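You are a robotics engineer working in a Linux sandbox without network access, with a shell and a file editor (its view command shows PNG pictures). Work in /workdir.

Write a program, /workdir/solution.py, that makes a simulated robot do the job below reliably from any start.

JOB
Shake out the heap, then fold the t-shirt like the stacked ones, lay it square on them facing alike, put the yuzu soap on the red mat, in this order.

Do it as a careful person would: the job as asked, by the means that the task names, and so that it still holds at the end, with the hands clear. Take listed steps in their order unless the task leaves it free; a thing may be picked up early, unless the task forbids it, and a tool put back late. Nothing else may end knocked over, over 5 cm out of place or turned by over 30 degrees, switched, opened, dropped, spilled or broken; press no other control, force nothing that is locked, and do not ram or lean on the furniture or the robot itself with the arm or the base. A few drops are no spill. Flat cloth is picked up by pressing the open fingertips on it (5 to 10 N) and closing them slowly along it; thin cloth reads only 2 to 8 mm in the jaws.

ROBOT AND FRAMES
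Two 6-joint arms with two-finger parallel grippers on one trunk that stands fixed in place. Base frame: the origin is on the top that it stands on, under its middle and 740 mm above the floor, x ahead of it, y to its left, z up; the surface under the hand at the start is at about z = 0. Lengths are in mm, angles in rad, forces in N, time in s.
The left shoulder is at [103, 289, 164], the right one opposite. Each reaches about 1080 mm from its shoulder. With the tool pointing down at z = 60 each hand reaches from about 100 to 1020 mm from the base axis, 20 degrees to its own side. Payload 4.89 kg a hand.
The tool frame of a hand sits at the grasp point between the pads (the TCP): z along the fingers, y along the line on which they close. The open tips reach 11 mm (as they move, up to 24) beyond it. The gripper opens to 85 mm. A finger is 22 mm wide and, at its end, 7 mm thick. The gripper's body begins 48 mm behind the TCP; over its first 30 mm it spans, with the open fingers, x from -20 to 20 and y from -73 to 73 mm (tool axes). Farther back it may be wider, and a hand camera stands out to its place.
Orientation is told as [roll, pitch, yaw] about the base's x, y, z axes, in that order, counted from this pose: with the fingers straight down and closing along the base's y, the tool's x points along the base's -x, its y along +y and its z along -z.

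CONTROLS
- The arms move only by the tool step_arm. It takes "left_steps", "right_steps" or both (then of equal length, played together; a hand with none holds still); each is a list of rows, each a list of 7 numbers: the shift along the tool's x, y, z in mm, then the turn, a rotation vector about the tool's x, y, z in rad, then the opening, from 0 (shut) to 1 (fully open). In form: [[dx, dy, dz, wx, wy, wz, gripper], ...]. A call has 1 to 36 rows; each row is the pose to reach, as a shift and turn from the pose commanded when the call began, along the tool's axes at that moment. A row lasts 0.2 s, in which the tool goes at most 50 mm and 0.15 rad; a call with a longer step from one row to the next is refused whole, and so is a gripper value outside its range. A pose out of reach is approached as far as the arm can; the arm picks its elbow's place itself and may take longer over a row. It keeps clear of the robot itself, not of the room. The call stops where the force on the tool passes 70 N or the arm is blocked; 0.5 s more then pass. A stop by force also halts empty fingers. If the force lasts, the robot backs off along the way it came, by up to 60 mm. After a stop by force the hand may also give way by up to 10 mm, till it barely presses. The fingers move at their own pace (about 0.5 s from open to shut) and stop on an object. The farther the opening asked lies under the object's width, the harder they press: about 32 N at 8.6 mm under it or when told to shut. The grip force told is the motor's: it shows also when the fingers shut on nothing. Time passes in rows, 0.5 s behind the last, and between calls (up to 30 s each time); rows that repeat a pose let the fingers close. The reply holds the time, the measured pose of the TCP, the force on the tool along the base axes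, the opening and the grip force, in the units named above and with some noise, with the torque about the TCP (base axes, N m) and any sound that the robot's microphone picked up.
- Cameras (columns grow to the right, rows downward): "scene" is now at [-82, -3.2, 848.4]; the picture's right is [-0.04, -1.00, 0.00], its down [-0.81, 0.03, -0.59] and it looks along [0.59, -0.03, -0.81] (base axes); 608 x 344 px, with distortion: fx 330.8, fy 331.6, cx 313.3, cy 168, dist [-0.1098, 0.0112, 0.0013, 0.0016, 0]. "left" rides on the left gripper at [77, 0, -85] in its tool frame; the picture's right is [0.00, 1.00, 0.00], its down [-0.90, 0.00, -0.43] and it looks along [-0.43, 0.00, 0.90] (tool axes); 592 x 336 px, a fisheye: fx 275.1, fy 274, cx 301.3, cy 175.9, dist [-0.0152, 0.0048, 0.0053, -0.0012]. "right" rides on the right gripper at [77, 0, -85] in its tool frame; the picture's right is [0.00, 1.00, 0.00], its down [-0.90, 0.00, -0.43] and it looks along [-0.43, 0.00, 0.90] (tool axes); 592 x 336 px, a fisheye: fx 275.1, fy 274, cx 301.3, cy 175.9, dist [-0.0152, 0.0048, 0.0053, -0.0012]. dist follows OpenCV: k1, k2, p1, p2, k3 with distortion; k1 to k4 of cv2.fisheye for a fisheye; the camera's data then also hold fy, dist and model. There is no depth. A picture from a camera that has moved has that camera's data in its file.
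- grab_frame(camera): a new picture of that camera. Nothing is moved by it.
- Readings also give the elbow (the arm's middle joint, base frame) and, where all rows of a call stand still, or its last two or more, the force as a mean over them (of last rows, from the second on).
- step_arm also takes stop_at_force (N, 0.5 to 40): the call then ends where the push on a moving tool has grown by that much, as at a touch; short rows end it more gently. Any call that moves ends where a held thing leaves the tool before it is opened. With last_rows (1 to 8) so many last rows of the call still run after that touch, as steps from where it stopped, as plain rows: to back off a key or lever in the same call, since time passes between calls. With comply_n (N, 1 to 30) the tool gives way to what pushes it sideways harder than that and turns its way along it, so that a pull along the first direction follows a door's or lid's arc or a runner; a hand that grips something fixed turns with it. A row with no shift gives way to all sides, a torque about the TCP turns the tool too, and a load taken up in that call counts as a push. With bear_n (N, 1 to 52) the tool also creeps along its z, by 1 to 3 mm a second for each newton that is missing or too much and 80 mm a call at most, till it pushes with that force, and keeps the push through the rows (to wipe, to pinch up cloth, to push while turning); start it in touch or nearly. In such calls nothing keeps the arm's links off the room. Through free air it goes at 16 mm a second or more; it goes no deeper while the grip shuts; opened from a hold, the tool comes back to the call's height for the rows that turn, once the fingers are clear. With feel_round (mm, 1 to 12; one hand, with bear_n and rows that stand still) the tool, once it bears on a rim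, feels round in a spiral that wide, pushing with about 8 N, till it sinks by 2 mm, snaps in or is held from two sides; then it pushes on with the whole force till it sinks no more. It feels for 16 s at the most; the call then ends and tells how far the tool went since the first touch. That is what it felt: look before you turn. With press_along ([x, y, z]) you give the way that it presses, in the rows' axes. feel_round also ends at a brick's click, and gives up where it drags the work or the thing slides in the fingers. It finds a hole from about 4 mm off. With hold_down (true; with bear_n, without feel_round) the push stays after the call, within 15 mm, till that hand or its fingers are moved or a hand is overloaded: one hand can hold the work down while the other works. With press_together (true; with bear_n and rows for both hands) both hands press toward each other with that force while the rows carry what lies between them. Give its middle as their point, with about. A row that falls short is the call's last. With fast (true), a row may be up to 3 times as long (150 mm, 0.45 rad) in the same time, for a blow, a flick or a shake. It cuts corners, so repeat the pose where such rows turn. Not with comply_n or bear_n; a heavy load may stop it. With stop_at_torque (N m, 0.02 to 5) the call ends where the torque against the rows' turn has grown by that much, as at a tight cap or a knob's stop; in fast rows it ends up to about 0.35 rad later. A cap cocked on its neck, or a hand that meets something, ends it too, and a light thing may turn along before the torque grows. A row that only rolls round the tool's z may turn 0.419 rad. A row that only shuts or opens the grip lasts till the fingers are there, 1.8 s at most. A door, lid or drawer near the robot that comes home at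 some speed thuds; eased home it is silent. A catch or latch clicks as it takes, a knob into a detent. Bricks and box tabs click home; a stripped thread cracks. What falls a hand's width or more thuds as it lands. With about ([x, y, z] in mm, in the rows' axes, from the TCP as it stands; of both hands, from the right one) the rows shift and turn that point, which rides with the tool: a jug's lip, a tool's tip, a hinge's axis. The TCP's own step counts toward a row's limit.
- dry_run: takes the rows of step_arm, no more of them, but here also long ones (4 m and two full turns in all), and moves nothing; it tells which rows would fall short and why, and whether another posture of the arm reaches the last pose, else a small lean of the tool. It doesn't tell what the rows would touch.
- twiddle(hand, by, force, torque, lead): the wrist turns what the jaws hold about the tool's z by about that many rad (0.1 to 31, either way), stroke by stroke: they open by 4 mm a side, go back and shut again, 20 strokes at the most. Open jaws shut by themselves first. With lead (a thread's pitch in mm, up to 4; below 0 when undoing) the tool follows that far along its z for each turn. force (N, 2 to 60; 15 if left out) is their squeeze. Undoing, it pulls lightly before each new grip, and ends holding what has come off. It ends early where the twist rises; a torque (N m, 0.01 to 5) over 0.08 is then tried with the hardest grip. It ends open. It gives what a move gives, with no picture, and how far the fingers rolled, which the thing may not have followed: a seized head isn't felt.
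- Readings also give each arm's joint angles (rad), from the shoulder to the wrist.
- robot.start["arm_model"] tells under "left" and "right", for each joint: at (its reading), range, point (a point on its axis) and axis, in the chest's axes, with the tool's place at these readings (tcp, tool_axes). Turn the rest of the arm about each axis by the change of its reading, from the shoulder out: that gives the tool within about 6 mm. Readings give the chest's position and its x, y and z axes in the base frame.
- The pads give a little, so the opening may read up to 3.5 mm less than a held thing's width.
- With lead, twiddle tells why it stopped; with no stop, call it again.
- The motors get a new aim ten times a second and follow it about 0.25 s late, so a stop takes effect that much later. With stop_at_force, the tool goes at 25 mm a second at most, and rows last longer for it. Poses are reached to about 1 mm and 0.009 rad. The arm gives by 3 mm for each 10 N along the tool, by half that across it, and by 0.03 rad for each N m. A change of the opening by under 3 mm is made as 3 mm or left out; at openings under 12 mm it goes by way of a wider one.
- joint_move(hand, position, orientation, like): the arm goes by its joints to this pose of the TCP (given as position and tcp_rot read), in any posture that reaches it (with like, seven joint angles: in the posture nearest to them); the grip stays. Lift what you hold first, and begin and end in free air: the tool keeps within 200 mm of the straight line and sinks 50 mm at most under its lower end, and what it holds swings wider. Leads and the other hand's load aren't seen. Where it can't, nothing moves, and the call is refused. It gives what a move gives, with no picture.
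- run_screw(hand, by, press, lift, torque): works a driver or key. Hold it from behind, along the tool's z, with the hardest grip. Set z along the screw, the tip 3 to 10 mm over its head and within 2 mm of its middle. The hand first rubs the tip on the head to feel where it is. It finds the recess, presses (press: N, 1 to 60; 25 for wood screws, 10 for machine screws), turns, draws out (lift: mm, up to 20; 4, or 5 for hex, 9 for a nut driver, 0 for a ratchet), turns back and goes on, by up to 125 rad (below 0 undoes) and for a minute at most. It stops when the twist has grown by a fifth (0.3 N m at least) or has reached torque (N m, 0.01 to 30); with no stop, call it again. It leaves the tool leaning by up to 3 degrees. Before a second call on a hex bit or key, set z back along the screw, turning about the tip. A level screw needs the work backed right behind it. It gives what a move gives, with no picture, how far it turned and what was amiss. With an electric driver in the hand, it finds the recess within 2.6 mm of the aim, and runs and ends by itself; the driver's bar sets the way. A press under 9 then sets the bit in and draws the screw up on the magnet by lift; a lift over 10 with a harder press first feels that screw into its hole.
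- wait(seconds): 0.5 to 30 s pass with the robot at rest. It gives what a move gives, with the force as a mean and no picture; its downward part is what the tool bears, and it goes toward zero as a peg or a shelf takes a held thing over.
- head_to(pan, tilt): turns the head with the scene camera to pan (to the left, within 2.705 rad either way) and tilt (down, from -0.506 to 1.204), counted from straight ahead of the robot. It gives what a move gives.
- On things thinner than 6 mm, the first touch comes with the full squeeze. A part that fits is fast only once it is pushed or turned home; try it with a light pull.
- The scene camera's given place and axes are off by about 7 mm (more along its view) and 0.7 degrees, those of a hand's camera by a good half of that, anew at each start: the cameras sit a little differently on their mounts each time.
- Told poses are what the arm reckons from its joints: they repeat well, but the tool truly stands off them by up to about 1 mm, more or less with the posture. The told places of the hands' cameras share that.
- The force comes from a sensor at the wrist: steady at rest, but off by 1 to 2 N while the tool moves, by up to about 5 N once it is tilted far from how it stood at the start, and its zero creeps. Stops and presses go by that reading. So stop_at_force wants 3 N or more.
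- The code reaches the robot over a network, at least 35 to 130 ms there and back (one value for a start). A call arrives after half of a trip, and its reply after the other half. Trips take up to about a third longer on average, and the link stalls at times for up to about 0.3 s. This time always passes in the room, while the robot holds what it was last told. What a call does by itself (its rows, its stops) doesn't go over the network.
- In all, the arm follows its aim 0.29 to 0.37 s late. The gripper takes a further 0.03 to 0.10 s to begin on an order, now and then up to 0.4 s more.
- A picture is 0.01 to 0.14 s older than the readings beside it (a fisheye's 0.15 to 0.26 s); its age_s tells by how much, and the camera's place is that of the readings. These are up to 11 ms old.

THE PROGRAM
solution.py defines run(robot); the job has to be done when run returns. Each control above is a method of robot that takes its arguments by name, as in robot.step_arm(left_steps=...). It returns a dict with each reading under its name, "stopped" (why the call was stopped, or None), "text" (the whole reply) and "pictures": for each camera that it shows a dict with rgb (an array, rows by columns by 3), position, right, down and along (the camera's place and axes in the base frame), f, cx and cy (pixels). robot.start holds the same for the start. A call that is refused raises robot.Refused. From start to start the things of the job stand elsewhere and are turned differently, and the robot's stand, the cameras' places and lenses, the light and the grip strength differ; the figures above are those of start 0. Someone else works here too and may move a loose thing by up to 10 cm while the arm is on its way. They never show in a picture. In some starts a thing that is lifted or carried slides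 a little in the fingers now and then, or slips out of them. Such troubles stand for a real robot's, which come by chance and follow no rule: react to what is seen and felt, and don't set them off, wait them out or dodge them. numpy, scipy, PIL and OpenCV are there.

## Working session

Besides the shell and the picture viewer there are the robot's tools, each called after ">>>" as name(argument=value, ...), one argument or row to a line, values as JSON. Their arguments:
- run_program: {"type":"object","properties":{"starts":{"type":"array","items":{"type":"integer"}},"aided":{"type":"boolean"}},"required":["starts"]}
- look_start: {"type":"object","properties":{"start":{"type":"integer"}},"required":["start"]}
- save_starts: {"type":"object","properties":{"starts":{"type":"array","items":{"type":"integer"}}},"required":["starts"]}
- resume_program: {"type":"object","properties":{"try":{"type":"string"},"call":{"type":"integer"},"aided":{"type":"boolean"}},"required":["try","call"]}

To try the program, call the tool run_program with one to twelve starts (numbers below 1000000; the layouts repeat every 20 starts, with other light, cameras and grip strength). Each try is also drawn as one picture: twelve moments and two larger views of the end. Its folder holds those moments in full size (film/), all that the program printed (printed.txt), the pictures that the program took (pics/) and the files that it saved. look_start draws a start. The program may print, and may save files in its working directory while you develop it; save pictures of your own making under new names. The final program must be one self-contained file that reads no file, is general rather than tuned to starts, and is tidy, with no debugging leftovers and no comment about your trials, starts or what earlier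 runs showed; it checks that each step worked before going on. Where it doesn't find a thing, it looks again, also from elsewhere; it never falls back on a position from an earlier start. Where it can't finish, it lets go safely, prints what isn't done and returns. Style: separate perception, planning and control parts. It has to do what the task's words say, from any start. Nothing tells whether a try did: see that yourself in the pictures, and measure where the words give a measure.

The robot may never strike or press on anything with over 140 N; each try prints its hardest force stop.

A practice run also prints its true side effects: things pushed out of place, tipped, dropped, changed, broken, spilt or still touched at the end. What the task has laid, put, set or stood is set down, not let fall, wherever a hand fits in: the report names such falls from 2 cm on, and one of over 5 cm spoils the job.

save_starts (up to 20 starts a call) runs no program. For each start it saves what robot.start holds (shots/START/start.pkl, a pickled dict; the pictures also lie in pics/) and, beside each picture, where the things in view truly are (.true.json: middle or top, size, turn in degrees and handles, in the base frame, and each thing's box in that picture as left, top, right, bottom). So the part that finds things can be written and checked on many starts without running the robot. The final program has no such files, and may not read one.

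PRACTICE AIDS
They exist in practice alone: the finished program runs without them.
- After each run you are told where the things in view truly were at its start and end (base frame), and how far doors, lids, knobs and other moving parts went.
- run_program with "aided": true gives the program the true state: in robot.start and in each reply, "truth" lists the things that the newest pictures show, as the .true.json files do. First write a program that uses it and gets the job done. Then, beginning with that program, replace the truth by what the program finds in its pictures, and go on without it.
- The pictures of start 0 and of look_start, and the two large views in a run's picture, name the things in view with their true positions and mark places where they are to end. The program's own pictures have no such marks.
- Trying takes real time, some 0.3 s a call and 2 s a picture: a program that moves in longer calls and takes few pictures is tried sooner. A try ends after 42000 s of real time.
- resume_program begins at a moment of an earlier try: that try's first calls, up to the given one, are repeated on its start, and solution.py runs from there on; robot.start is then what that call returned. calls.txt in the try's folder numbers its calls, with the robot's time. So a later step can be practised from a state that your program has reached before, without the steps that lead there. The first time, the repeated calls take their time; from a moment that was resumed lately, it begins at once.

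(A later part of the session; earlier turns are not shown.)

```bash
cd /workdir/dev; cat src/e_job*
```

```text
class Eyes:
    """Takes pictures, corrects the cameras' told places, and hands the pictures to the perception."""

    def __init__(self, arms):
        self.arms = arms
        self.free = np.ones(TABLE.shape, bool)    # the table's top less the tray
        self.scene_error = np.zeros(3)
        self.errors = {hand: camera_error(arms.picture(hand), *arms.pose(hand), arms.opening(hand)) for hand in HANDS}

    def scene(self, *heights):
        return self._views("scene", TABLE, map(TABLE.lifted, heights))

    def close_up(self, hand, centre, reach, *heights):
        grid = Grid(centre - reach, centre + reach, 1.5)
        return self._views(hand, grid, map(grid.lifted, heights))

    def shirt(self):
        view, = self.scene(CLOTH_Z)
        cloths = view.cloths(self.free)
        return Shirt(TABLE.points[cloths[0]], TABLE.outline(cloths[0]), view.prints(cloths[0])) if cloths else None

    def cloth_near(self, hand, place):
        view, = self.close_up(hand, place, 110, CLOTH_Z)
        cloths = view.cloths(TABLE.sample(self.free, view.grid.points) > 0.5, in_shade=True)
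        return view.grid.points[np.any(cloths, 0)] if cloths else np.empty((0, 2))

    def hanging_print(self):
        """Whether the shirt that hangs between the hands shows its print to the robot."""
        grid = Grid((0, HANGING_PLACE[1] - 200), (500, HANGING_PLACE[1] + 200), 2.5)
        view, = self._views("scene", grid, [grid.lifted(HANGING_PLACE[0])[..., ::-1]])
        return any(view.prints(cloth) for cloth in view.cloths()[:1])

    def _views(self, camera, grid, layers):
        picture = self.arms.picture(camera)
        if camera in HANDS:
            error, links = self.errors[camera] @ camera_axes(picture), self.arms.finger_links(camera)
        else:
            error, links = self.scene_error, self.arms.arm_links(LEFT) + self.arms.arm_links(RIGHT)
        picture = {**picture, "position": picture["position"] + error}
        return [View(picture, grid, points, links) for points in layers]


# --------------------------------------------------------------------- job

HEAD_POSES = ((0.08, 1.03), (-0.2, 0.95), (0.35, 0.95))
TIME_LIMIT, MOST_STAGES, MOST_HANGS = 1200.0, 80, 7
TWO_LAYERS, ALL_LAYERS = 1.8, 5.0    # least readings of the jaws on the shirt, and on the folded shirt
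FOLD_TOLERANCE, PILE_TOLERANCE = 45.0, 40.0
FOLD_BULGE = 14.0    # by this much a shirt with soft folds looks larger than their lines make it
HEM_TUCK = 20.0    # the hem ends so far short of the collar, where it doesn't show
LEFT_FROM = 280.0    # beyond this y the left hand makes a first grip
UNTWISTED = {LEFT: 0.0, RIGHT: 0.0}


class Job:
    """The steps of the job. Each stage of the shirt's way checks how it lies, acts, and returns the next stage."""

    def __init__(self, robot):
        self.arms = Arms(robot)
        self.eyes = Eyes(self.arms)
        self.table = self.room = self.stack = self.emblem = self.mat = None
        self.shakes = self.hangs = self.flat_lays = self.carries = 0

    # Looking.

    def survey(self):
        """Finds the table, the mat, the stack and the tray, and sets the scene camera right by the hand's view of the mat."""
        self.arms.move(Leg(OUT_OF_VIEW, QUICK))
        for pose in HEAD_POSES:
            self.arms.turn_head(*pose)
            ground, mat_level, tray_level, stack_level = self.eyes.scene(0.0, MAT_Z, TRAY_Z, STACK_Z)
            table = find_table(ground)
            self.mat = mat = table is not None and find_mat(mat_level, table)
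            self.stack, _ = mat and find_stack(stack_level, mat.centre) or (None, None)
            if self.stack:
                break
        else:
            raise Failed("the stack and the mat were not found")
        tray = find_tray(tray_level, self.stack, mat, table)
        self.stack, self.emblem = self.look_at_stack()
        error = self.mat.centre - mat.centre
        self.eyes.scene_error = at(error, 0) * (norm(error) < 45)
        self.table = TABLE.fill(TABLE.outline(table) + self.eyes.scene_error[:2])
        self.eyes.free = self.table & ~TABLE.fill(tray.corners(5) + error) & (TABLE.points[..., 0] > 110)
        self.room = ndimage.distance_transform_edt(self.eyes.free) * TABLE.cell

    def look_at_shirt(self):
        for goals, pose in zip((OUT_OF_VIEW, ASIDE, ASIDE), HEAD_POSES):
            self.arms.move(Leg(goals, QUICK), rest(1))
            self.arms.turn_head(*pose)
            shirt = self.eyes.shirt()
            if shirt:
                return shirt
        raise Failed("the shirt was not found")

    def look_at_stack(self, height=STACK_Z):
        """Measures the mat and the stack, whose outline lies at that height, and finds the top shirt's print."""
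        for back, z in ((0, 390), (60, 430), (-40, 350)):
            above = Goal(at(self.stack.point(-back), z), angle_of(self.stack.axis), UPRIGHT, FULL_OPENING)
            self.arms.move(Leg({LEFT: OUT_OF_VIEW[LEFT], RIGHT: above}, BRISK), rest(2))
            stack_level, mat_level = self.eyes.close_up(RIGHT, self.stack.centre, 330, height, MAT_Z)
            self.mat = find_mat(mat_level) or self.mat
            found = find_stack(stack_level, self.stack.centre)
            if found:
                return found
        raise Failed("no squarely folded shirt shows on top of the stack")

    # Handling the soap.

    def search_soap(self, hand, places):
        for place in places:
            self.arms.move(Leg({hand: Goal(at(place, 260), 0.0, UPRIGHT, 75.0)}, BRISK), rest(2))
            soap = find_soap(*self.eyes.close_up(hand, place, 240, SOAP_Z))
            if soap:
                return soap
        raise Failed("the soap was not found")

    def take_soap(self, hand, soap):
        """Comes down in steps, follows the soap where it is seen anew, and grips it across its width."""
        for z in (110, 55, 55, 55):
            above = Goal(at(soap.centre, z), closing_yaw(hand, left_of(soap.axis)), UPRIGHT, 75.0)
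            self.arms.move(Leg({hand: above}, BRISK), rest(2))
            before, soap = soap, find_soap(*self.eyes.close_up(hand, soap.centre, 170, SOAP_Z)) or soap
            if z < 100 and norm(soap.centre - before.centre) < 10:
                break
        self.arms.move(Leg({hand: Goal(at(soap.centre, 42), closing_yaw(hand, left_of(soap.axis)))}))
        if self.arms.move(Leg({hand: Goal(at(soap.centre, 5))}), stop_at_force=5):
            if self.arms.aim[hand].tip[2] > 14:
                raise Failed("a finger came down on the soap")
            self.arms.move(Leg(shifted({hand: self.arms.aim[hand]}, vec(0, 0, 4))))
        for opening in (33.0, 19.0):
            self.arms.move(Leg({hand: Goal(opening=opening)}), rest(1))
            if opening + 2 < self.arms.opening(hand) < 45:
                return
        raise Failed("the jaws did not close on the soap")

    def move_soap(self, hand, place, way, target, z):
        """Carries the soap at height z and sets it down; takes it up again till it is seen within the target."""
        for _ in range(6):
            soap = self.search_soap(hand, [place, place + 110 * AHEAD, place + 120 * LEFTWARD, place - 120 * LEFTWARD])
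            goal = target()
            if (abs(goal.local(soap.centre)) < vec(goal.length, goal.width) / 2 - 30).all():
                return
            try:
                self.take_soap(hand, soap)
                self.arms.move(*carrying_legs(hand, self.arms.feet[hand], self.arms.aim[hand].tip[:2], way, goal, z))
                self.arms.move(Leg({hand: Goal(at(goal.centre, -2))}), stop_at_force=4)
            except Failed:
                pass
            place = self.arms.aim[hand].tip[:2]
            self.arms.move(Leg({hand: Goal(opening=65.0)}), rest(1), Leg({hand: Goal(at(place, 100))}))
        raise Failed("the soap could not be put in its place")

    def park_soap(self):
        """The soap lies where the shirt has to be spread, so it waits at a place that both hands reach."""
        heap = self.look_at_shirt()
        soap = find_soap(*self.eyes.scene(SOAP_Z), self.table)
        soap = soap or self.search_soap(LEFT, [vec(x, y) for y in (400, 150) for x in (600, 400)])
        self.move_soap(LEFT, soap.centre, way_round_heap(heap.points), lambda: SOAP_REST, 22)

    def put_soap_on_mat(self):
        def mat():
            self.mat = find_mat(*self.eyes.close_up(RIGHT, self.mat.centre, 200, MAT_Z)) or self.mat
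            return self.mat

        self.move_soap(RIGHT, SOAP_REST.centre, way_round_stack(self.stack, self.mat), mat, 42)

    # Handling the shirt.

    def pinch(self, pinches, least=TWO_LAYERS):
        """Pinches up the cloth at each place, as the hand's own camera sees it, and tells where the hands hold it."""
        idle = {hand: ASIDE[hand] for hand in HANDS if not self.arms.holds(hand)}
        approach, held = Leg({**idle, **over_pinches(pinches, 170)}, QUICK), {}
        for _ in range(3):
            self.arms.move(approach, Leg(over_pinches(pinches, HOVER_Z), BRISK), rest(2))
            pinches = {hand: refit(pinch, self.eyes.cloth_near(hand, pinch.anchor)) or pinch for hand, pinch in pinches.items()}
            down = over_pinches(pinches, 1.5)
            self.arms.move(Leg(over_pinches(pinches, 24)), Leg(down, CREEP), rest(1))
            depths = {hand: self.arms.tip_height(hand) for hand in pinches}
            leans = {hand: -self.arms.reachable(hand, down[hand]._replace(lean=-SCOOPING_LEAN * pinch.outward)).lean @ pinch.outward
                     for hand, pinch in pinches.items()}
            self.arms.move(*closing_legs(pinches, depths, leans), bear_n=PRESS)
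            self.arms.finish_grip(pinches)
            held.update(pinches)
            pinches = {hand: pinch for hand, pinch in pinches.items() if self.arms.opening(hand) < least}
            if not pinches:
                return held
            approach = Leg(over_pinches(pinches, 10), rows=3)
        raise Failed("the jaws did not get hold of the cloth")

    def trail(self, hand):
        """Shakes the shirt in one hand and trails it over the table; gives a pinch at what hung lowest."""
        for z in (690, 440):
            self.arms.move(*trailing_legs(hand, self.arms.aim[hand].tip[:2], z))
            shirt = self.eyes.shirt()
            pinch = shirt and tip_pinch(shirt.points, -SIDE[hand] * LEFTWARD)
            if pinch and norm(pinch.anchor - self.arms.aim[hand].tip[:2]) > 190:
                return pinch
        raise Failed("the shirt does not hang out")

    def hang(self, length, twists=None):
        """Lifts the shirt by both hands, draws it taut between them and shakes it."""
        self.hangs += 1
        if self.hangs > MOST_HANGS:
            raise Failed("the shirt does not come flat")
        span, z = Span.of(self.arms.aim), length + 26
        span = Span(max(span.width - 12, 200), twists or span.twists)
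        self.arms.move(Leg(shifted(self.arms.aim, vec(0, 0, 70)), BRISK), Leg(span.goals(HANGING_PLACE, z), BRISK), rest(1))
        if not self.arms.move(Leg(span._replace(width=640).goals(HANGING_PLACE, z)), stop_at_force=3):
            raise Failed("the shirt did not come taut between the hands")
        span = span._replace(width=Span.of(self.arms.aim).width - 9)
        goals = span.goals(HANGING_PLACE, z)
        self.arms.move(Leg(goals), *shaking_legs(goals), rest(1))
        return span

    def let_go(self, forward, inset=INSET):
        """Leaves the edge that the hands have put down; where they can't draw off, they rise straight up."""
        try:
            self.arms.move(*leaving_legs(self.arms.aim, forward, inset))
        except Failed:
            self.arms.move(Leg(shifted(self.arms.aim, 0, 30.0)), Leg(shifted(self.arms.aim, vec(0, 0, 110))))

    def lay(self, span, length, wish, forward=AHEAD, needs=()):
        """Lays the hanging shirt out on the free part of the table, with the held edge near a wished place."""
        end = roomy_place(self.room, wish, forward, [(INSET, way * span.width / 2, 35) for way in (1, -1)] + list(needs))
        self.arms.move(*laying_legs(span, length, end, forward))
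        self.let_go(forward)

    def fold_side(self, points, neck, axis, outward, reach):
        """Folds one side in, sleeve and all, over the line that lies so far outward of the neck."""
        at_sleeve, at_hem = HANDS if outward[1] > 0 else HANDS[::-1]
        hem, sleeve = side_pinches(points, axis, outward)
        held = self.pinch({at_hem: hem, at_sleeve: sleeve})
        neck = neck + outward * ((held[at_hem].anchor - hem.anchor) @ outward)
        places = {at_hem: held[at_hem].anchor, at_sleeve: drawn_out(held[at_sleeve].anchor, neck, axis, outward)}
        self.arms.move(*folding_legs(self.arms.aim, places, neck + reach * outward, -outward, 14), rest(1))
        self.let_go(-outward)

    def lift_packet(self, pinches, length):
        """Takes the open end of the folded shirt and lifts it a little. Gives the hands' poses at the grip;
        if a layer is seen to stay behind, the end is put back instead."""
        held = self.pinch(pinches, ALL_LAYERS)
        grip, outward = dict(self.arms.aim), held[LEFT].outward
        self.arms.move(*peeling_legs(grip, -outward, length, (0.1, 0.4)))
        if all(extent(self.eyes.cloth_near(hand, pinch.anchor), pinch.anchor, outward, (-15, 0, 15)).max() < -0.25 * length
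               for hand, pinch in held.items()):
            return grip
        self.arms.move(*peeling_legs(grip, -outward, length, (0.1, 0.04)))
        self.let_go(outward, STRIP_INSET)
        return None

    # The stages of the shirt's way.

    def put_down(self):
        """After a mishap, whatever the hands still hold is set down in the middle of the table."""
        self.arms.move(Leg({hand: Goal(at(goal.tip, max(goal.tip[2], 120))) for hand, goal in self.arms.aim.items()}))
        holding = [hand for hand in HANDS if self.arms.holds(hand)]
        span = Span(200.0 if len(holding) == 2 else 0.0, UNTWISTED)
        self.arms.move(Leg({hand: ASIDE[hand]._replace(opening=40.0) for hand in HANDS if hand not in holding}, BRISK))
        for z, opening in ((560, None), (40, None), (45, 40.0), (200, None)) if holding else ():
            goals = span.goals(vec(470, 150), z)
            self.arms.move(Leg({hand: goals[hand]._replace(opening=opening) for hand in holding}, BRISK, 2))
        return self.shake_out

    def shake_out(self):
        """Takes the heap by a jutting end; every other time by its middle, which undoes tangles that an end does not."""
        self.shakes, self.hangs = self.shakes + 1, 0
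        try:
            shirt = self.look_at_shirt()
        except Failed:
            if self.carries:
                return self.take_back
            raise
        end = pinch_near(shirt, most_jutting(shirt.outline, shirt.points, 95))
        return self.spread_across(end if self.shakes % 2 else middle_pinch(shirt.points), 2)

    def spread_across(self, pinch, regrasps):
        """The hands take turns at the shirt's lowest end, which brings them to two far corners, and lay it out."""
        hand = RIGHT if pinch.anchor[1] < LEFT_FROM else LEFT
        self.pinch({hand: pinch})
        for _ in range(regrasps):
            self.pinch({OTHER[hand]: self.trail(hand)})
            hand = OTHER[hand]
        self.lay(self.hang(340, UNTWISTED), 340, vec(655, 140))
        return self.spread_further

    def spread_further(self, forward=AHEAD):
        """Makes out how the shirt was laid, and goes on with the best corners that lie free."""
        shirt = self.look_at_shirt()
        lay = fit_lay(shirt, forward)
        if lay.match < 0.8:
            return self.shake_out
        if lie_free(lay.hem, 100):
            across = left_of(unit(lay.hem[0].place - lay.hem[1].place))
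            return self.spread_by_hem(shirt, across * np.sign(across @ (lay.hem[0].place - shirt.points.mean(0))))
        if lie_free(lay.sleeves, 45):
            return self.spread_by_sleeves(shirt, lay.sleeves)
        return self.spread_across(tip_pinch(shirt.points, -forward), 1)

    def spread_by_sleeves(self, shirt, sleeves):
        """Laid out by its sleeves, the shirt shows both corners of its hem."""
        forward = heading(0.2)
        self.pinch(share_out([pinch_near(shirt, sleeve.place) for sleeve in sleeves]))
        self.lay(self.hang(370, UNTWISTED), 370, vec(660, 140), forward, [(-370, -SHIRT_WIDTH / 2, 40)])
        return lambda: self.spread_further(forward)

    def spread_by_hem(self, shirt, outward, left_way=LEFTWARD):
        """Lays the shirt flat on its front with the collar toward the robot, after a half turn if it needs one."""
        self.pinch(end_pinches(shirt.points, outward, left_way=left_way))
        length = SHIRT_LENGTH - 12
        span = self.hang(length)
        if span.width < 1.1 * SHIRT_WIDTH and self.eyes.hanging_print():
            self.arms.move(*turning_legs(span, length))
            self.let_go(-LEFTWARD)
            return lambda: self.spread_by_hem(self.look_at_shirt(), -LEFTWARD, AHEAD)
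        self.lay(span, length, vec(660, 85), needs=[(-355, -262, 22), (0, -SHIRT_WIDTH / 2, 40)])
        return self.fold_sides

    def fold_sides(self):
        """Folds both sides in, sleeves and all, to the width of the stacked shirts."""
        self.flat_lays += 1
        shirt = self.look_at_shirt()
        body = find_flat_body(shirt, 14 + 3 * self.flat_lays)
        if not body:
            return self.spread_further
        neck = find_neck(shirt.points, body)
        axis = unit(neck - body.point(-body.length / 2))
        left, width = -left_of(axis), self.stack.width - FOLD_BULGE
        self.fold_side(shirt.points, neck, axis, left, width / 2)
        shirt = self.look_at_shirt()
        edge = np.median(extent(shirt.points, neck, left, np.linspace(-430, -50, 11)))
        if not abs(edge - width / 2) < FOLD_TOLERANCE:
            raise Failed("the first side did not fold over")
        self.fold_side(shirt.points, neck, axis, -left, width - edge)
        return lambda: self.fold_in_half(axis)

    def fold_in_half(self, axis):
        """Draws the strip straight and folds the hem over the sleeves, up to the collar."""
        shirt = self.look_at_shirt()
        strip, unevenness = measure_body(shirt.points, axis, np.linspace(40, 400, 13))
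        if not strip or max(abs(strip.width - self.stack.width), unevenness) > FOLD_TOLERANCE:
            raise Failed("the second side did not fold over")
        pinches, pull = end_pinches(shirt.points, -strip.axis, STRIP_INSET), -90 * strip.axis
        held = self.pinch(pinches)
        line = strip.point(-HEM_TUCK / 2) + pull + np.mean([held[hand].anchor - pinches[hand].anchor for hand in HANDS], 0)
        drawn, places = shifted(self.arms.aim, at(pull, 20)), {hand: held[hand].anchor + pull for hand in HANDS}
        self.arms.move(Leg(drawn, SLOW), *folding_legs(drawn, places, line, strip.axis, 20), rest(1))
        self.let_go(strip.axis, STRIP_INSET)
        return lambda: self.put_on_stack(strip.axis)

    def put_on_stack(self, axis):
        """Carries the folded shirt by two corners and lays it on the stack, front up and collar on collar."""
        self.stack, self.emblem = self.look_at_stack()
        for _ in range(3):
            shirt = self.look_at_shirt()
            packet, unevenness = measure_body(shirt.points, axis)
            if not packet or max(abs(packet.length - FOLD_BULGE - self.stack.length), unevenness) > FOLD_TOLERANCE:
                raise Failed("the shirt did not fold in half")
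            pinches = end_pinches(shirt.points, packet.axis, PACKET_INSET)
            station = packet.local(pinches[LEFT].anchor / 2 + pinches[RIGHT].anchor / 2)[0]
            length = station + packet.length / 2 - FOLD_BULGE
            grip = self.lift_packet(pinches, length)
            if grip:
                self.carries += 1
                self.arms.move(*stacking_legs(grip, -packet.axis, length, self.stack.point(station), self.stack.axis))
                self.let_go(self.stack.axis, PACKET_INSET)
                return self.check_pile
        raise Failed("the jaws did not get hold of all layers")

    def check_pile(self):
        """Done if the pile has kept its outline and shows a print where it did before; else the shirt comes off again."""
        try:
            pile, emblem = self.look_at_stack(PILE_Z + 16)
        except Failed:
            return self.take_back
        overhang = (abs(self.stack.local(pile.corners())) - vec(self.stack.length, self.stack.width) / 2).max()
        return None if max(overhang, norm(emblem - self.emblem)) < PILE_TOLERANCE else self.take_back

    def take_back(self):
        """Plucks the shirt off the stack by its top layer, reaching no deeper than it must."""
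        over = {RIGHT: Goal(at(self.stack.centre, 130), angle_of(self.stack.axis), UPRIGHT, 45.0)}
        for z in PILE_Z + vec(8, -2, -12, -20):
            self.arms.move(Leg(over, BRISK), Leg({RIGHT: Goal(at(self.stack.centre, z))}), rest(1),
                           Leg({RIGHT: Goal(opening=0.0)}, rows=6))
            if self.arms.holds(RIGHT):
                self.arms.move(Leg(shifted(over, vec(0, 0, 400))))
                break
        raise Failed("the shirt did not lie square on the stack")

    def fold_and_stack(self):
        stage, trouble = self.shake_out, "the shirt does not come flat"
        for _ in range(MOST_STAGES):
            try:
                stage = stage()
            except Failed as reason:
                stage, trouble = self.put_down, str(reason)
            if not stage:
                return
            if stage == self.shake_out and self.arms.time() > TIME_LIMIT:
                break
        raise Failed(trouble)

    def withdraw(self):
        self.arms.move(Leg({hand: Goal(at(goal.tip, max(goal.tip[2], 260)), opening=60.0) for hand, goal in self.arms.aim.items()}, BRISK))


def run(robot):
    job = Job(robot)
    steps = [("find the stack and the mat", job.survey), ("clear the soap out of the way", job.park_soap),
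             ("shake out, fold and stack the t-shirt", job.fold_and_stack),
             ("put the soap on the mat", job.put_soap_on_mat)]
    while steps:
        try:
            steps[0][1]()
        except (Failed, robot.Refused) as reason:
            print(f"Not done: {'; '.join(name for name, _ in steps)}. Reason: {reason}.")
            break
        steps.pop(0)
    job.withdraw()
```

```bash
cd /workdir/dev; cat src/b_see.py
```

```text
# -------------------------------------------------------------- perception

TABLE = Grid((-20, -800), (880, 700), 2.5)
CLOTH_Z, SOAP_Z, MAT_Z, TRAY_Z, STACK_Z = 4.0, 18.0, 6.0, 15.0, 33.0    # heights at which their outlines lie

SHIRT_LENGTH, SHIRT_WIDTH = 475.0, 345.0
HALF_SHIRT = np.array([(-235, 175), (48, 175), (50, 222), (140, 268), (207, 150), (235, 60)], float)
FLAT_SHIRT = np.vstack([HALF_SHIRT, [(222, 0)], HALF_SHIRT[::-1] * (1, -1)])    # its outline, hem to collar and back
HEM_CORNERS, SLEEVE_TIPS = (0, -1), (3, -4)

Shirt = namedtuple("Shirt", "points outline prints")
Lay = namedtuple("Lay", "match hem sleeves")
Corner = namedtuple("Corner", "place clearance from_crease")
Corner.__doc__ = """A corner of a doubled shirt; its clearance is how far it lies outside the other layer."""


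def camera_error(picture, position, axes, opening):
    """How far a hand's camera sits from its told place, along its own axes. It shows in where the pads' edges appear."""
    inner, base = opening / 2 + 1, tip_reach(opening) - PAD_LENGTH
    edges = ([(inner, base + z, 1, 0) for z in range(3, 34, 5)] + [(inner + 6, base + z, -1, 0) for z in range(3, 22, 5)]
             + [(inner + y, base, 0, 1.5) for y in (1.5, 2.5, 3.5, 4.5)])
    probes = position + np.array([(FINGER_WIDTH / 2, side * (y + onto * dy), z + onto * dz)
                                  for onto in (1, -1) for y, z, dy, dz in edges for side in (1, -1)]) @ axes.T
    errors = (np.array(list(np.ndindex(27, 27, 35))) - (13, 13, 17)) * (0.7, 0.7, 0.9)
    pixels = project(picture, probes - (errors @ camera_axes(picture))[:, None]).astype(np.float32)
    light = np.log(picture["rgb"].sum(-1, dtype=np.float32) + 20)
    on_pad, beside = np.hsplit(cv2.remap(light, pixels[..., 0], pixels[..., 1], cv2.INTER_LINEAR), 2)
    scores = np.clip(on_pad - beside, -0.4, 0.4).mean(1)
    return errors[scores > scores.max() - 0.01].mean(0) if scores.max() > 0.3 else np.zeros(3)


def hidden_by(links, eye, points):
    """Which of the points are hidden from the eye by round links, each given as (start, end, radius)."""
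    rays = points[::2, ::2] - eye
    rays /= norm(rays)[..., None]
    hidden = np.zeros(rays.shape[:2], bool)
    for start, end, radius in links:
        for centre in np.linspace(start, end, 2 + int(1.4 * norm(end - start) / radius)) - eye:
            hidden |= rays @ centre > np.sqrt(max(centre @ centre - radius ** 2, 0))
    return np.kron(hidden, np.ones((2, 2), bool))[:points.shape[0], :points.shape[1]]


def colour_maps(rgb):
    """Blueness, greenness and lightness as logarithms, counted from the wood in the same picture."""
    red, green, blue = np.moveaxis(cv2.GaussianBlur(rgb.astype(np.float32), (0, 0), 0.6) + 6.0, -1, 0)
    maps = np.log(np.dstack([blue / red, green / red, red + green + blue]))
    wood = (maps[..., 0] < -0.25) & (maps[..., 1] > -0.55) & (maps[..., 2] > np.percentile(maps[..., 2], 90) - 0.9)
    return maps - (np.median(maps[wood], 0) if wood.mean() > 0.02 else np.float32([-0.65, -0.31, 5.85]))


class View:
    """A picture resampled at one base-frame point for each cell of a grid."""

    def __init__(self, picture, grid, points, links=()):
        self.grid = grid
        pixels = project(picture, points).astype(np.float32)
        rows, columns = picture["rgb"].shape[:2]
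        self.seen = ((pixels > 1) & (pixels < (columns - 2, rows - 2))).all(-1)
        self.seen &= ~hidden_by(links, np.asarray(picture["position"]), points)
        maps = cv2.remap(colour_maps(picture["rgb"]), pixels[..., 0], pixels[..., 1], cv2.INTER_LINEAR)
        self.blue, self.green, self.light = np.moveaxis(maps, -1, 0)

    def parts(self, mask, least):
        """The regions of a mask without specks and holes, largest first."""
        clean = ndimage.binary_opening(mask & self.seen, iterations=2)
        return [ndimage.binary_fill_holes(region) for region in self.grid.regions(clean, least)]

    def contrast(self, channel, span=110.0):
        """A colour map less its surroundings."""
        step = int(span / 11 / self.grid.cell)
        around = ndimage.median_filter(np.where(self.seen, channel, 0)[::step, ::step], 11)
        return channel - cv2.resize(around, channel.shape[::-1])

    def cloths(self, where=True, in_shade=False):
        """The blue regions. Shaded cloth looks like the dark tray, so it counts only when that is asked for."""
        glare = (self.light > 0.4) & (self.blue < 0.85)
        blue = self.blue > (0.45 if in_shade else np.where(self.light < -0.6, 0.75, 0.55))
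        return self.parts(blue & ~glare & where, 2000)

    def prints(self, cloth):
        """The light patches on a cloth."""
        inside = ndimage.binary_erosion(self.grid.hull(cloth), iterations=2)
        pale = self.blue < np.median(self.blue[cloth]) - 0.3
        lighter = self.light > np.median(self.light[cloth]) + 0.3
        return self.parts(inside & lighter & pale & (self.blue > 0.15), 1000)


def find_table(view):
    """The cells of the table's top."""
    wood = (abs(view.blue) < 0.35) & (abs(view.green) < 0.2) & (view.light > -0.55)
    parts = view.parts(ndimage.binary_opening(wood, iterations=4), 200000)
    return view.grid.hull(parts[0]) if parts else None


def find_mat(view, where=True):
    red = (view.green < -0.5) & (view.light > -0.55)
    whole = [part for part in view.parts(red & where, 4000) if view.seen[ndimage.binary_dilation(part, iterations=2)].all()]
    boxes = [Box.around(view.grid.points[view.grid.hull(part)]) for part in whole]
    return next((box for box in boxes if box.length < 170 and box.width > 60), None)


def find_soap(view, where=True):
    """The soap is a small box with yellow sides and a white label."""
    blue, green, light = map(view.contrast, (view.blue, view.green, view.light))
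    yellow = (view.blue < -0.15) & (blue < -0.2) & (view.green > -0.2) & (light > -0.15)
    label = (view.blue < 0.7) & (view.green > -0.05) & (green > 0.07) & (light > 0.3)
    body = ndimage.binary_closing(yellow | label, iterations=2)
    for part in view.parts(body & where, 700):
        box = Box.around(view.grid.points[part])
        rim = ndimage.binary_dilation(part, iterations=2) & (blue < -0.12)
        if 42 < box.length < 105 and 20 < box.width < 75 and view.grid.area(rim) > 60:
            return box
    return None


def find_stack(view, near):
    """The folded shirt nearest to a place, with its axis toward the collar, and the middle of its print."""
    for cloth in sorted(view.cloths(), key=lambda part: norm(view.grid.points[part].mean(0) - near)):
        box, prints = Box.around(view.grid.points[cloth]), view.prints(cloth)
        if prints and view.grid.area(cloth) > 0.8 * box.length * box.width > 25000:
            emblem = view.grid.points[view.grid.hull(prints[0])].mean(0)
            along, across = box.local(emblem)
            if abs(across) > abs(along):
                box = Box(box.centre, left_of(box.axis), box.width, box.length)
            return box._replace(axis=-np.sign(box.local(emblem)[0]) * box.axis), emblem
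    return None


def find_tray(view, stack, mat, table):
    """The dark tray around the stack and the mat, squared to the stack."""
    dark = table & (view.light < -0.5) & (view.green > -0.3) & (view.blue > 0.08)
    under = view.grid.fill(stack.corners(15)) | view.grid.fill(mat.corners(20))
    part = next(part for part in view.parts(dark | under, 1) if (part & under).any())
    low, high = np.percentile(stack.local(view.grid.points[part]), (0.2, 99.8), axis=0)
    return Box(stack.point(*(low + high) / 2), stack.axis, *(high - low))


def extent(points, origin, outward, offsets=(-8.0, 0.0, 8.0)):
    """How far a cloth reaches from origin along outward, on lines set off to the left; -inf where it isn't met."""
    along, across = (points - origin) @ outward, (points - origin) @ left_of(outward)
    return np.array([along.max(where=abs(across - offset) < 2, initial=-np.inf) for offset in offsets])


def tip_of(points, direction):
    """The end of a cloth in a direction, and the way that this end points."""
    depth = points @ direction
    end = points[depth > depth.max() - 4]
    end = end[len(end) // 2]
    return end, unit(end - points[norm(points - end) < 50].mean(0))


def most_jutting(places, points, radius):
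    """Of some places on a cloth's outline, that which has the least cloth around it."""
    return places[(norm(places[:, None] - points[None, ::5]) < radius).sum(1).argmin()]


def fit_lay(shirt, forward):
    """A shirt that hung between the hands and was laid forward lies doubled along its front edge.

    The outline of a flat shirt is doubled in all ways to find the one that covers the same cells.
    """
    offsets, centre = np.linspace(-110, 110, 12), shirt.points.mean(0)
    slope, reach = np.polyfit(offsets, np.maximum(extent(shirt.points, centre, forward, offsets), 0), 1)
    crease = Box(centre + reach * forward, heading(angle_of(forward) - np.arctan(slope)), 0, 0)
    grid = Grid((-520, -400), (1, 400), 5.0)
    seen = grid.fill(crease.local(shirt.outline))

    def layers(slant, along, across):
        flat = FLAT_SHIRT @ np.stack([heading(slant), left_of(heading(slant))]) + (along, across)
        return flat, flat * (-1, 1)

    def cover(pose):
        return np.logical_or(*map(grid.fill, layers(*pose)))

    def match(pose):
        cells = cover(pose)
        return np.count_nonzero(cells & seen) / max(np.count_nonzero(cells | seen), 1)

    def improve(pose):
        for step in (1, 1, 0.5, 0.5, 0.25):
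            pose = max((pose + step * (np.array(way) - 1) * (0.06, 10, 10) for way in np.ndindex(3, 3, 3)), key=match)
        return pose

    middle = crease.local(centre)[1]
    poses = [vec(slant, along, middle - grid.points[cover((slant, along, 0))][:, 1].mean())
             for slant in np.linspace(-np.pi / 2, np.pi / 2, 25) for along in np.arange(-220, 230, 20)
             if along < 130 or abs(slant) < 0.6]
    best = max(map(improve, sorted(poses, key=match)[-6:]), key=match)
    flat, mirrored = layers(*best)
    corners = [Corner(crease.point(-abs(along), across),
                      -cv2.pointPolygonTest(flat.astype(np.float32), (along, across), True), abs(along))
               for along, across in mirrored]
    return Lay(match(best), [corners[i] for i in HEM_CORNERS], [corners[i] for i in SLEEVE_TIPS])


def measure_body(points, axis, stations=np.linspace(40, 200, 9)):
    """The box on the straight sides of a cloth, measured at stations from its rear end, and their unevenness."""
    centre = points.mean(0)
    for _ in range(3):
        rear = centre - axis * np.median(extent(points, centre, -axis, np.linspace(-80, 80, 9)))
        left = extent(points, rear, left_of(axis), -stations)
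        right = extent(points, rear, -left_of(axis), stations)
        if not np.isfinite([*rear, *left, *right]).all():
            return None, None
        slope, offset = np.polyfit(stations, (left - right) / 2, 1)
        rear, axis = rear + offset * left_of(axis), heading(angle_of(axis) + np.arctan(slope))
        length = np.percentile((points - rear) @ axis, 99.8)
        centre = rear + axis * length / 2
    return Box(centre, axis, length, np.median(left + right)), np.ptp(left + right)


def find_flat_body(shirt, tolerance):
    """The body's box if the shirt lies flat on its front, collar toward the robot, with both sleeves out."""
    body, unevenness = measure_body(shirt.points, -AHEAD)
    if not body or shirt.prints or max(SHIRT_LENGTH - body.length, abs(SHIRT_WIDTH - body.width), unevenness) > tolerance:
        return None
    along, across = body.local(shirt.points).T
    return body if min(across[along > 0].max(), -across[along > 0].min()) > body.width / 2 + 42 - tolerance else None


def find_neck(points, body):
    """The middle of the notch between the two corners of the collar."""
    offsets = np.arange(-110.0, 111.0, 2.5)
    top = ndimage.gaussian_filter1d(np.maximum(extent(points, body.centre, body.axis, offsets), 0), 2)
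    middles = offsets[abs(offsets) <= 40]
    notch = sum(weight * np.interp(middles + shift, offsets, top)
                for shift, weight in ((-58, 1), (-20, -1), (20, -1), (58, 1), (-90, -0.5), (90, -0.5)))
    return body.point(body.length / 2, middles[notch.argmax()])
```

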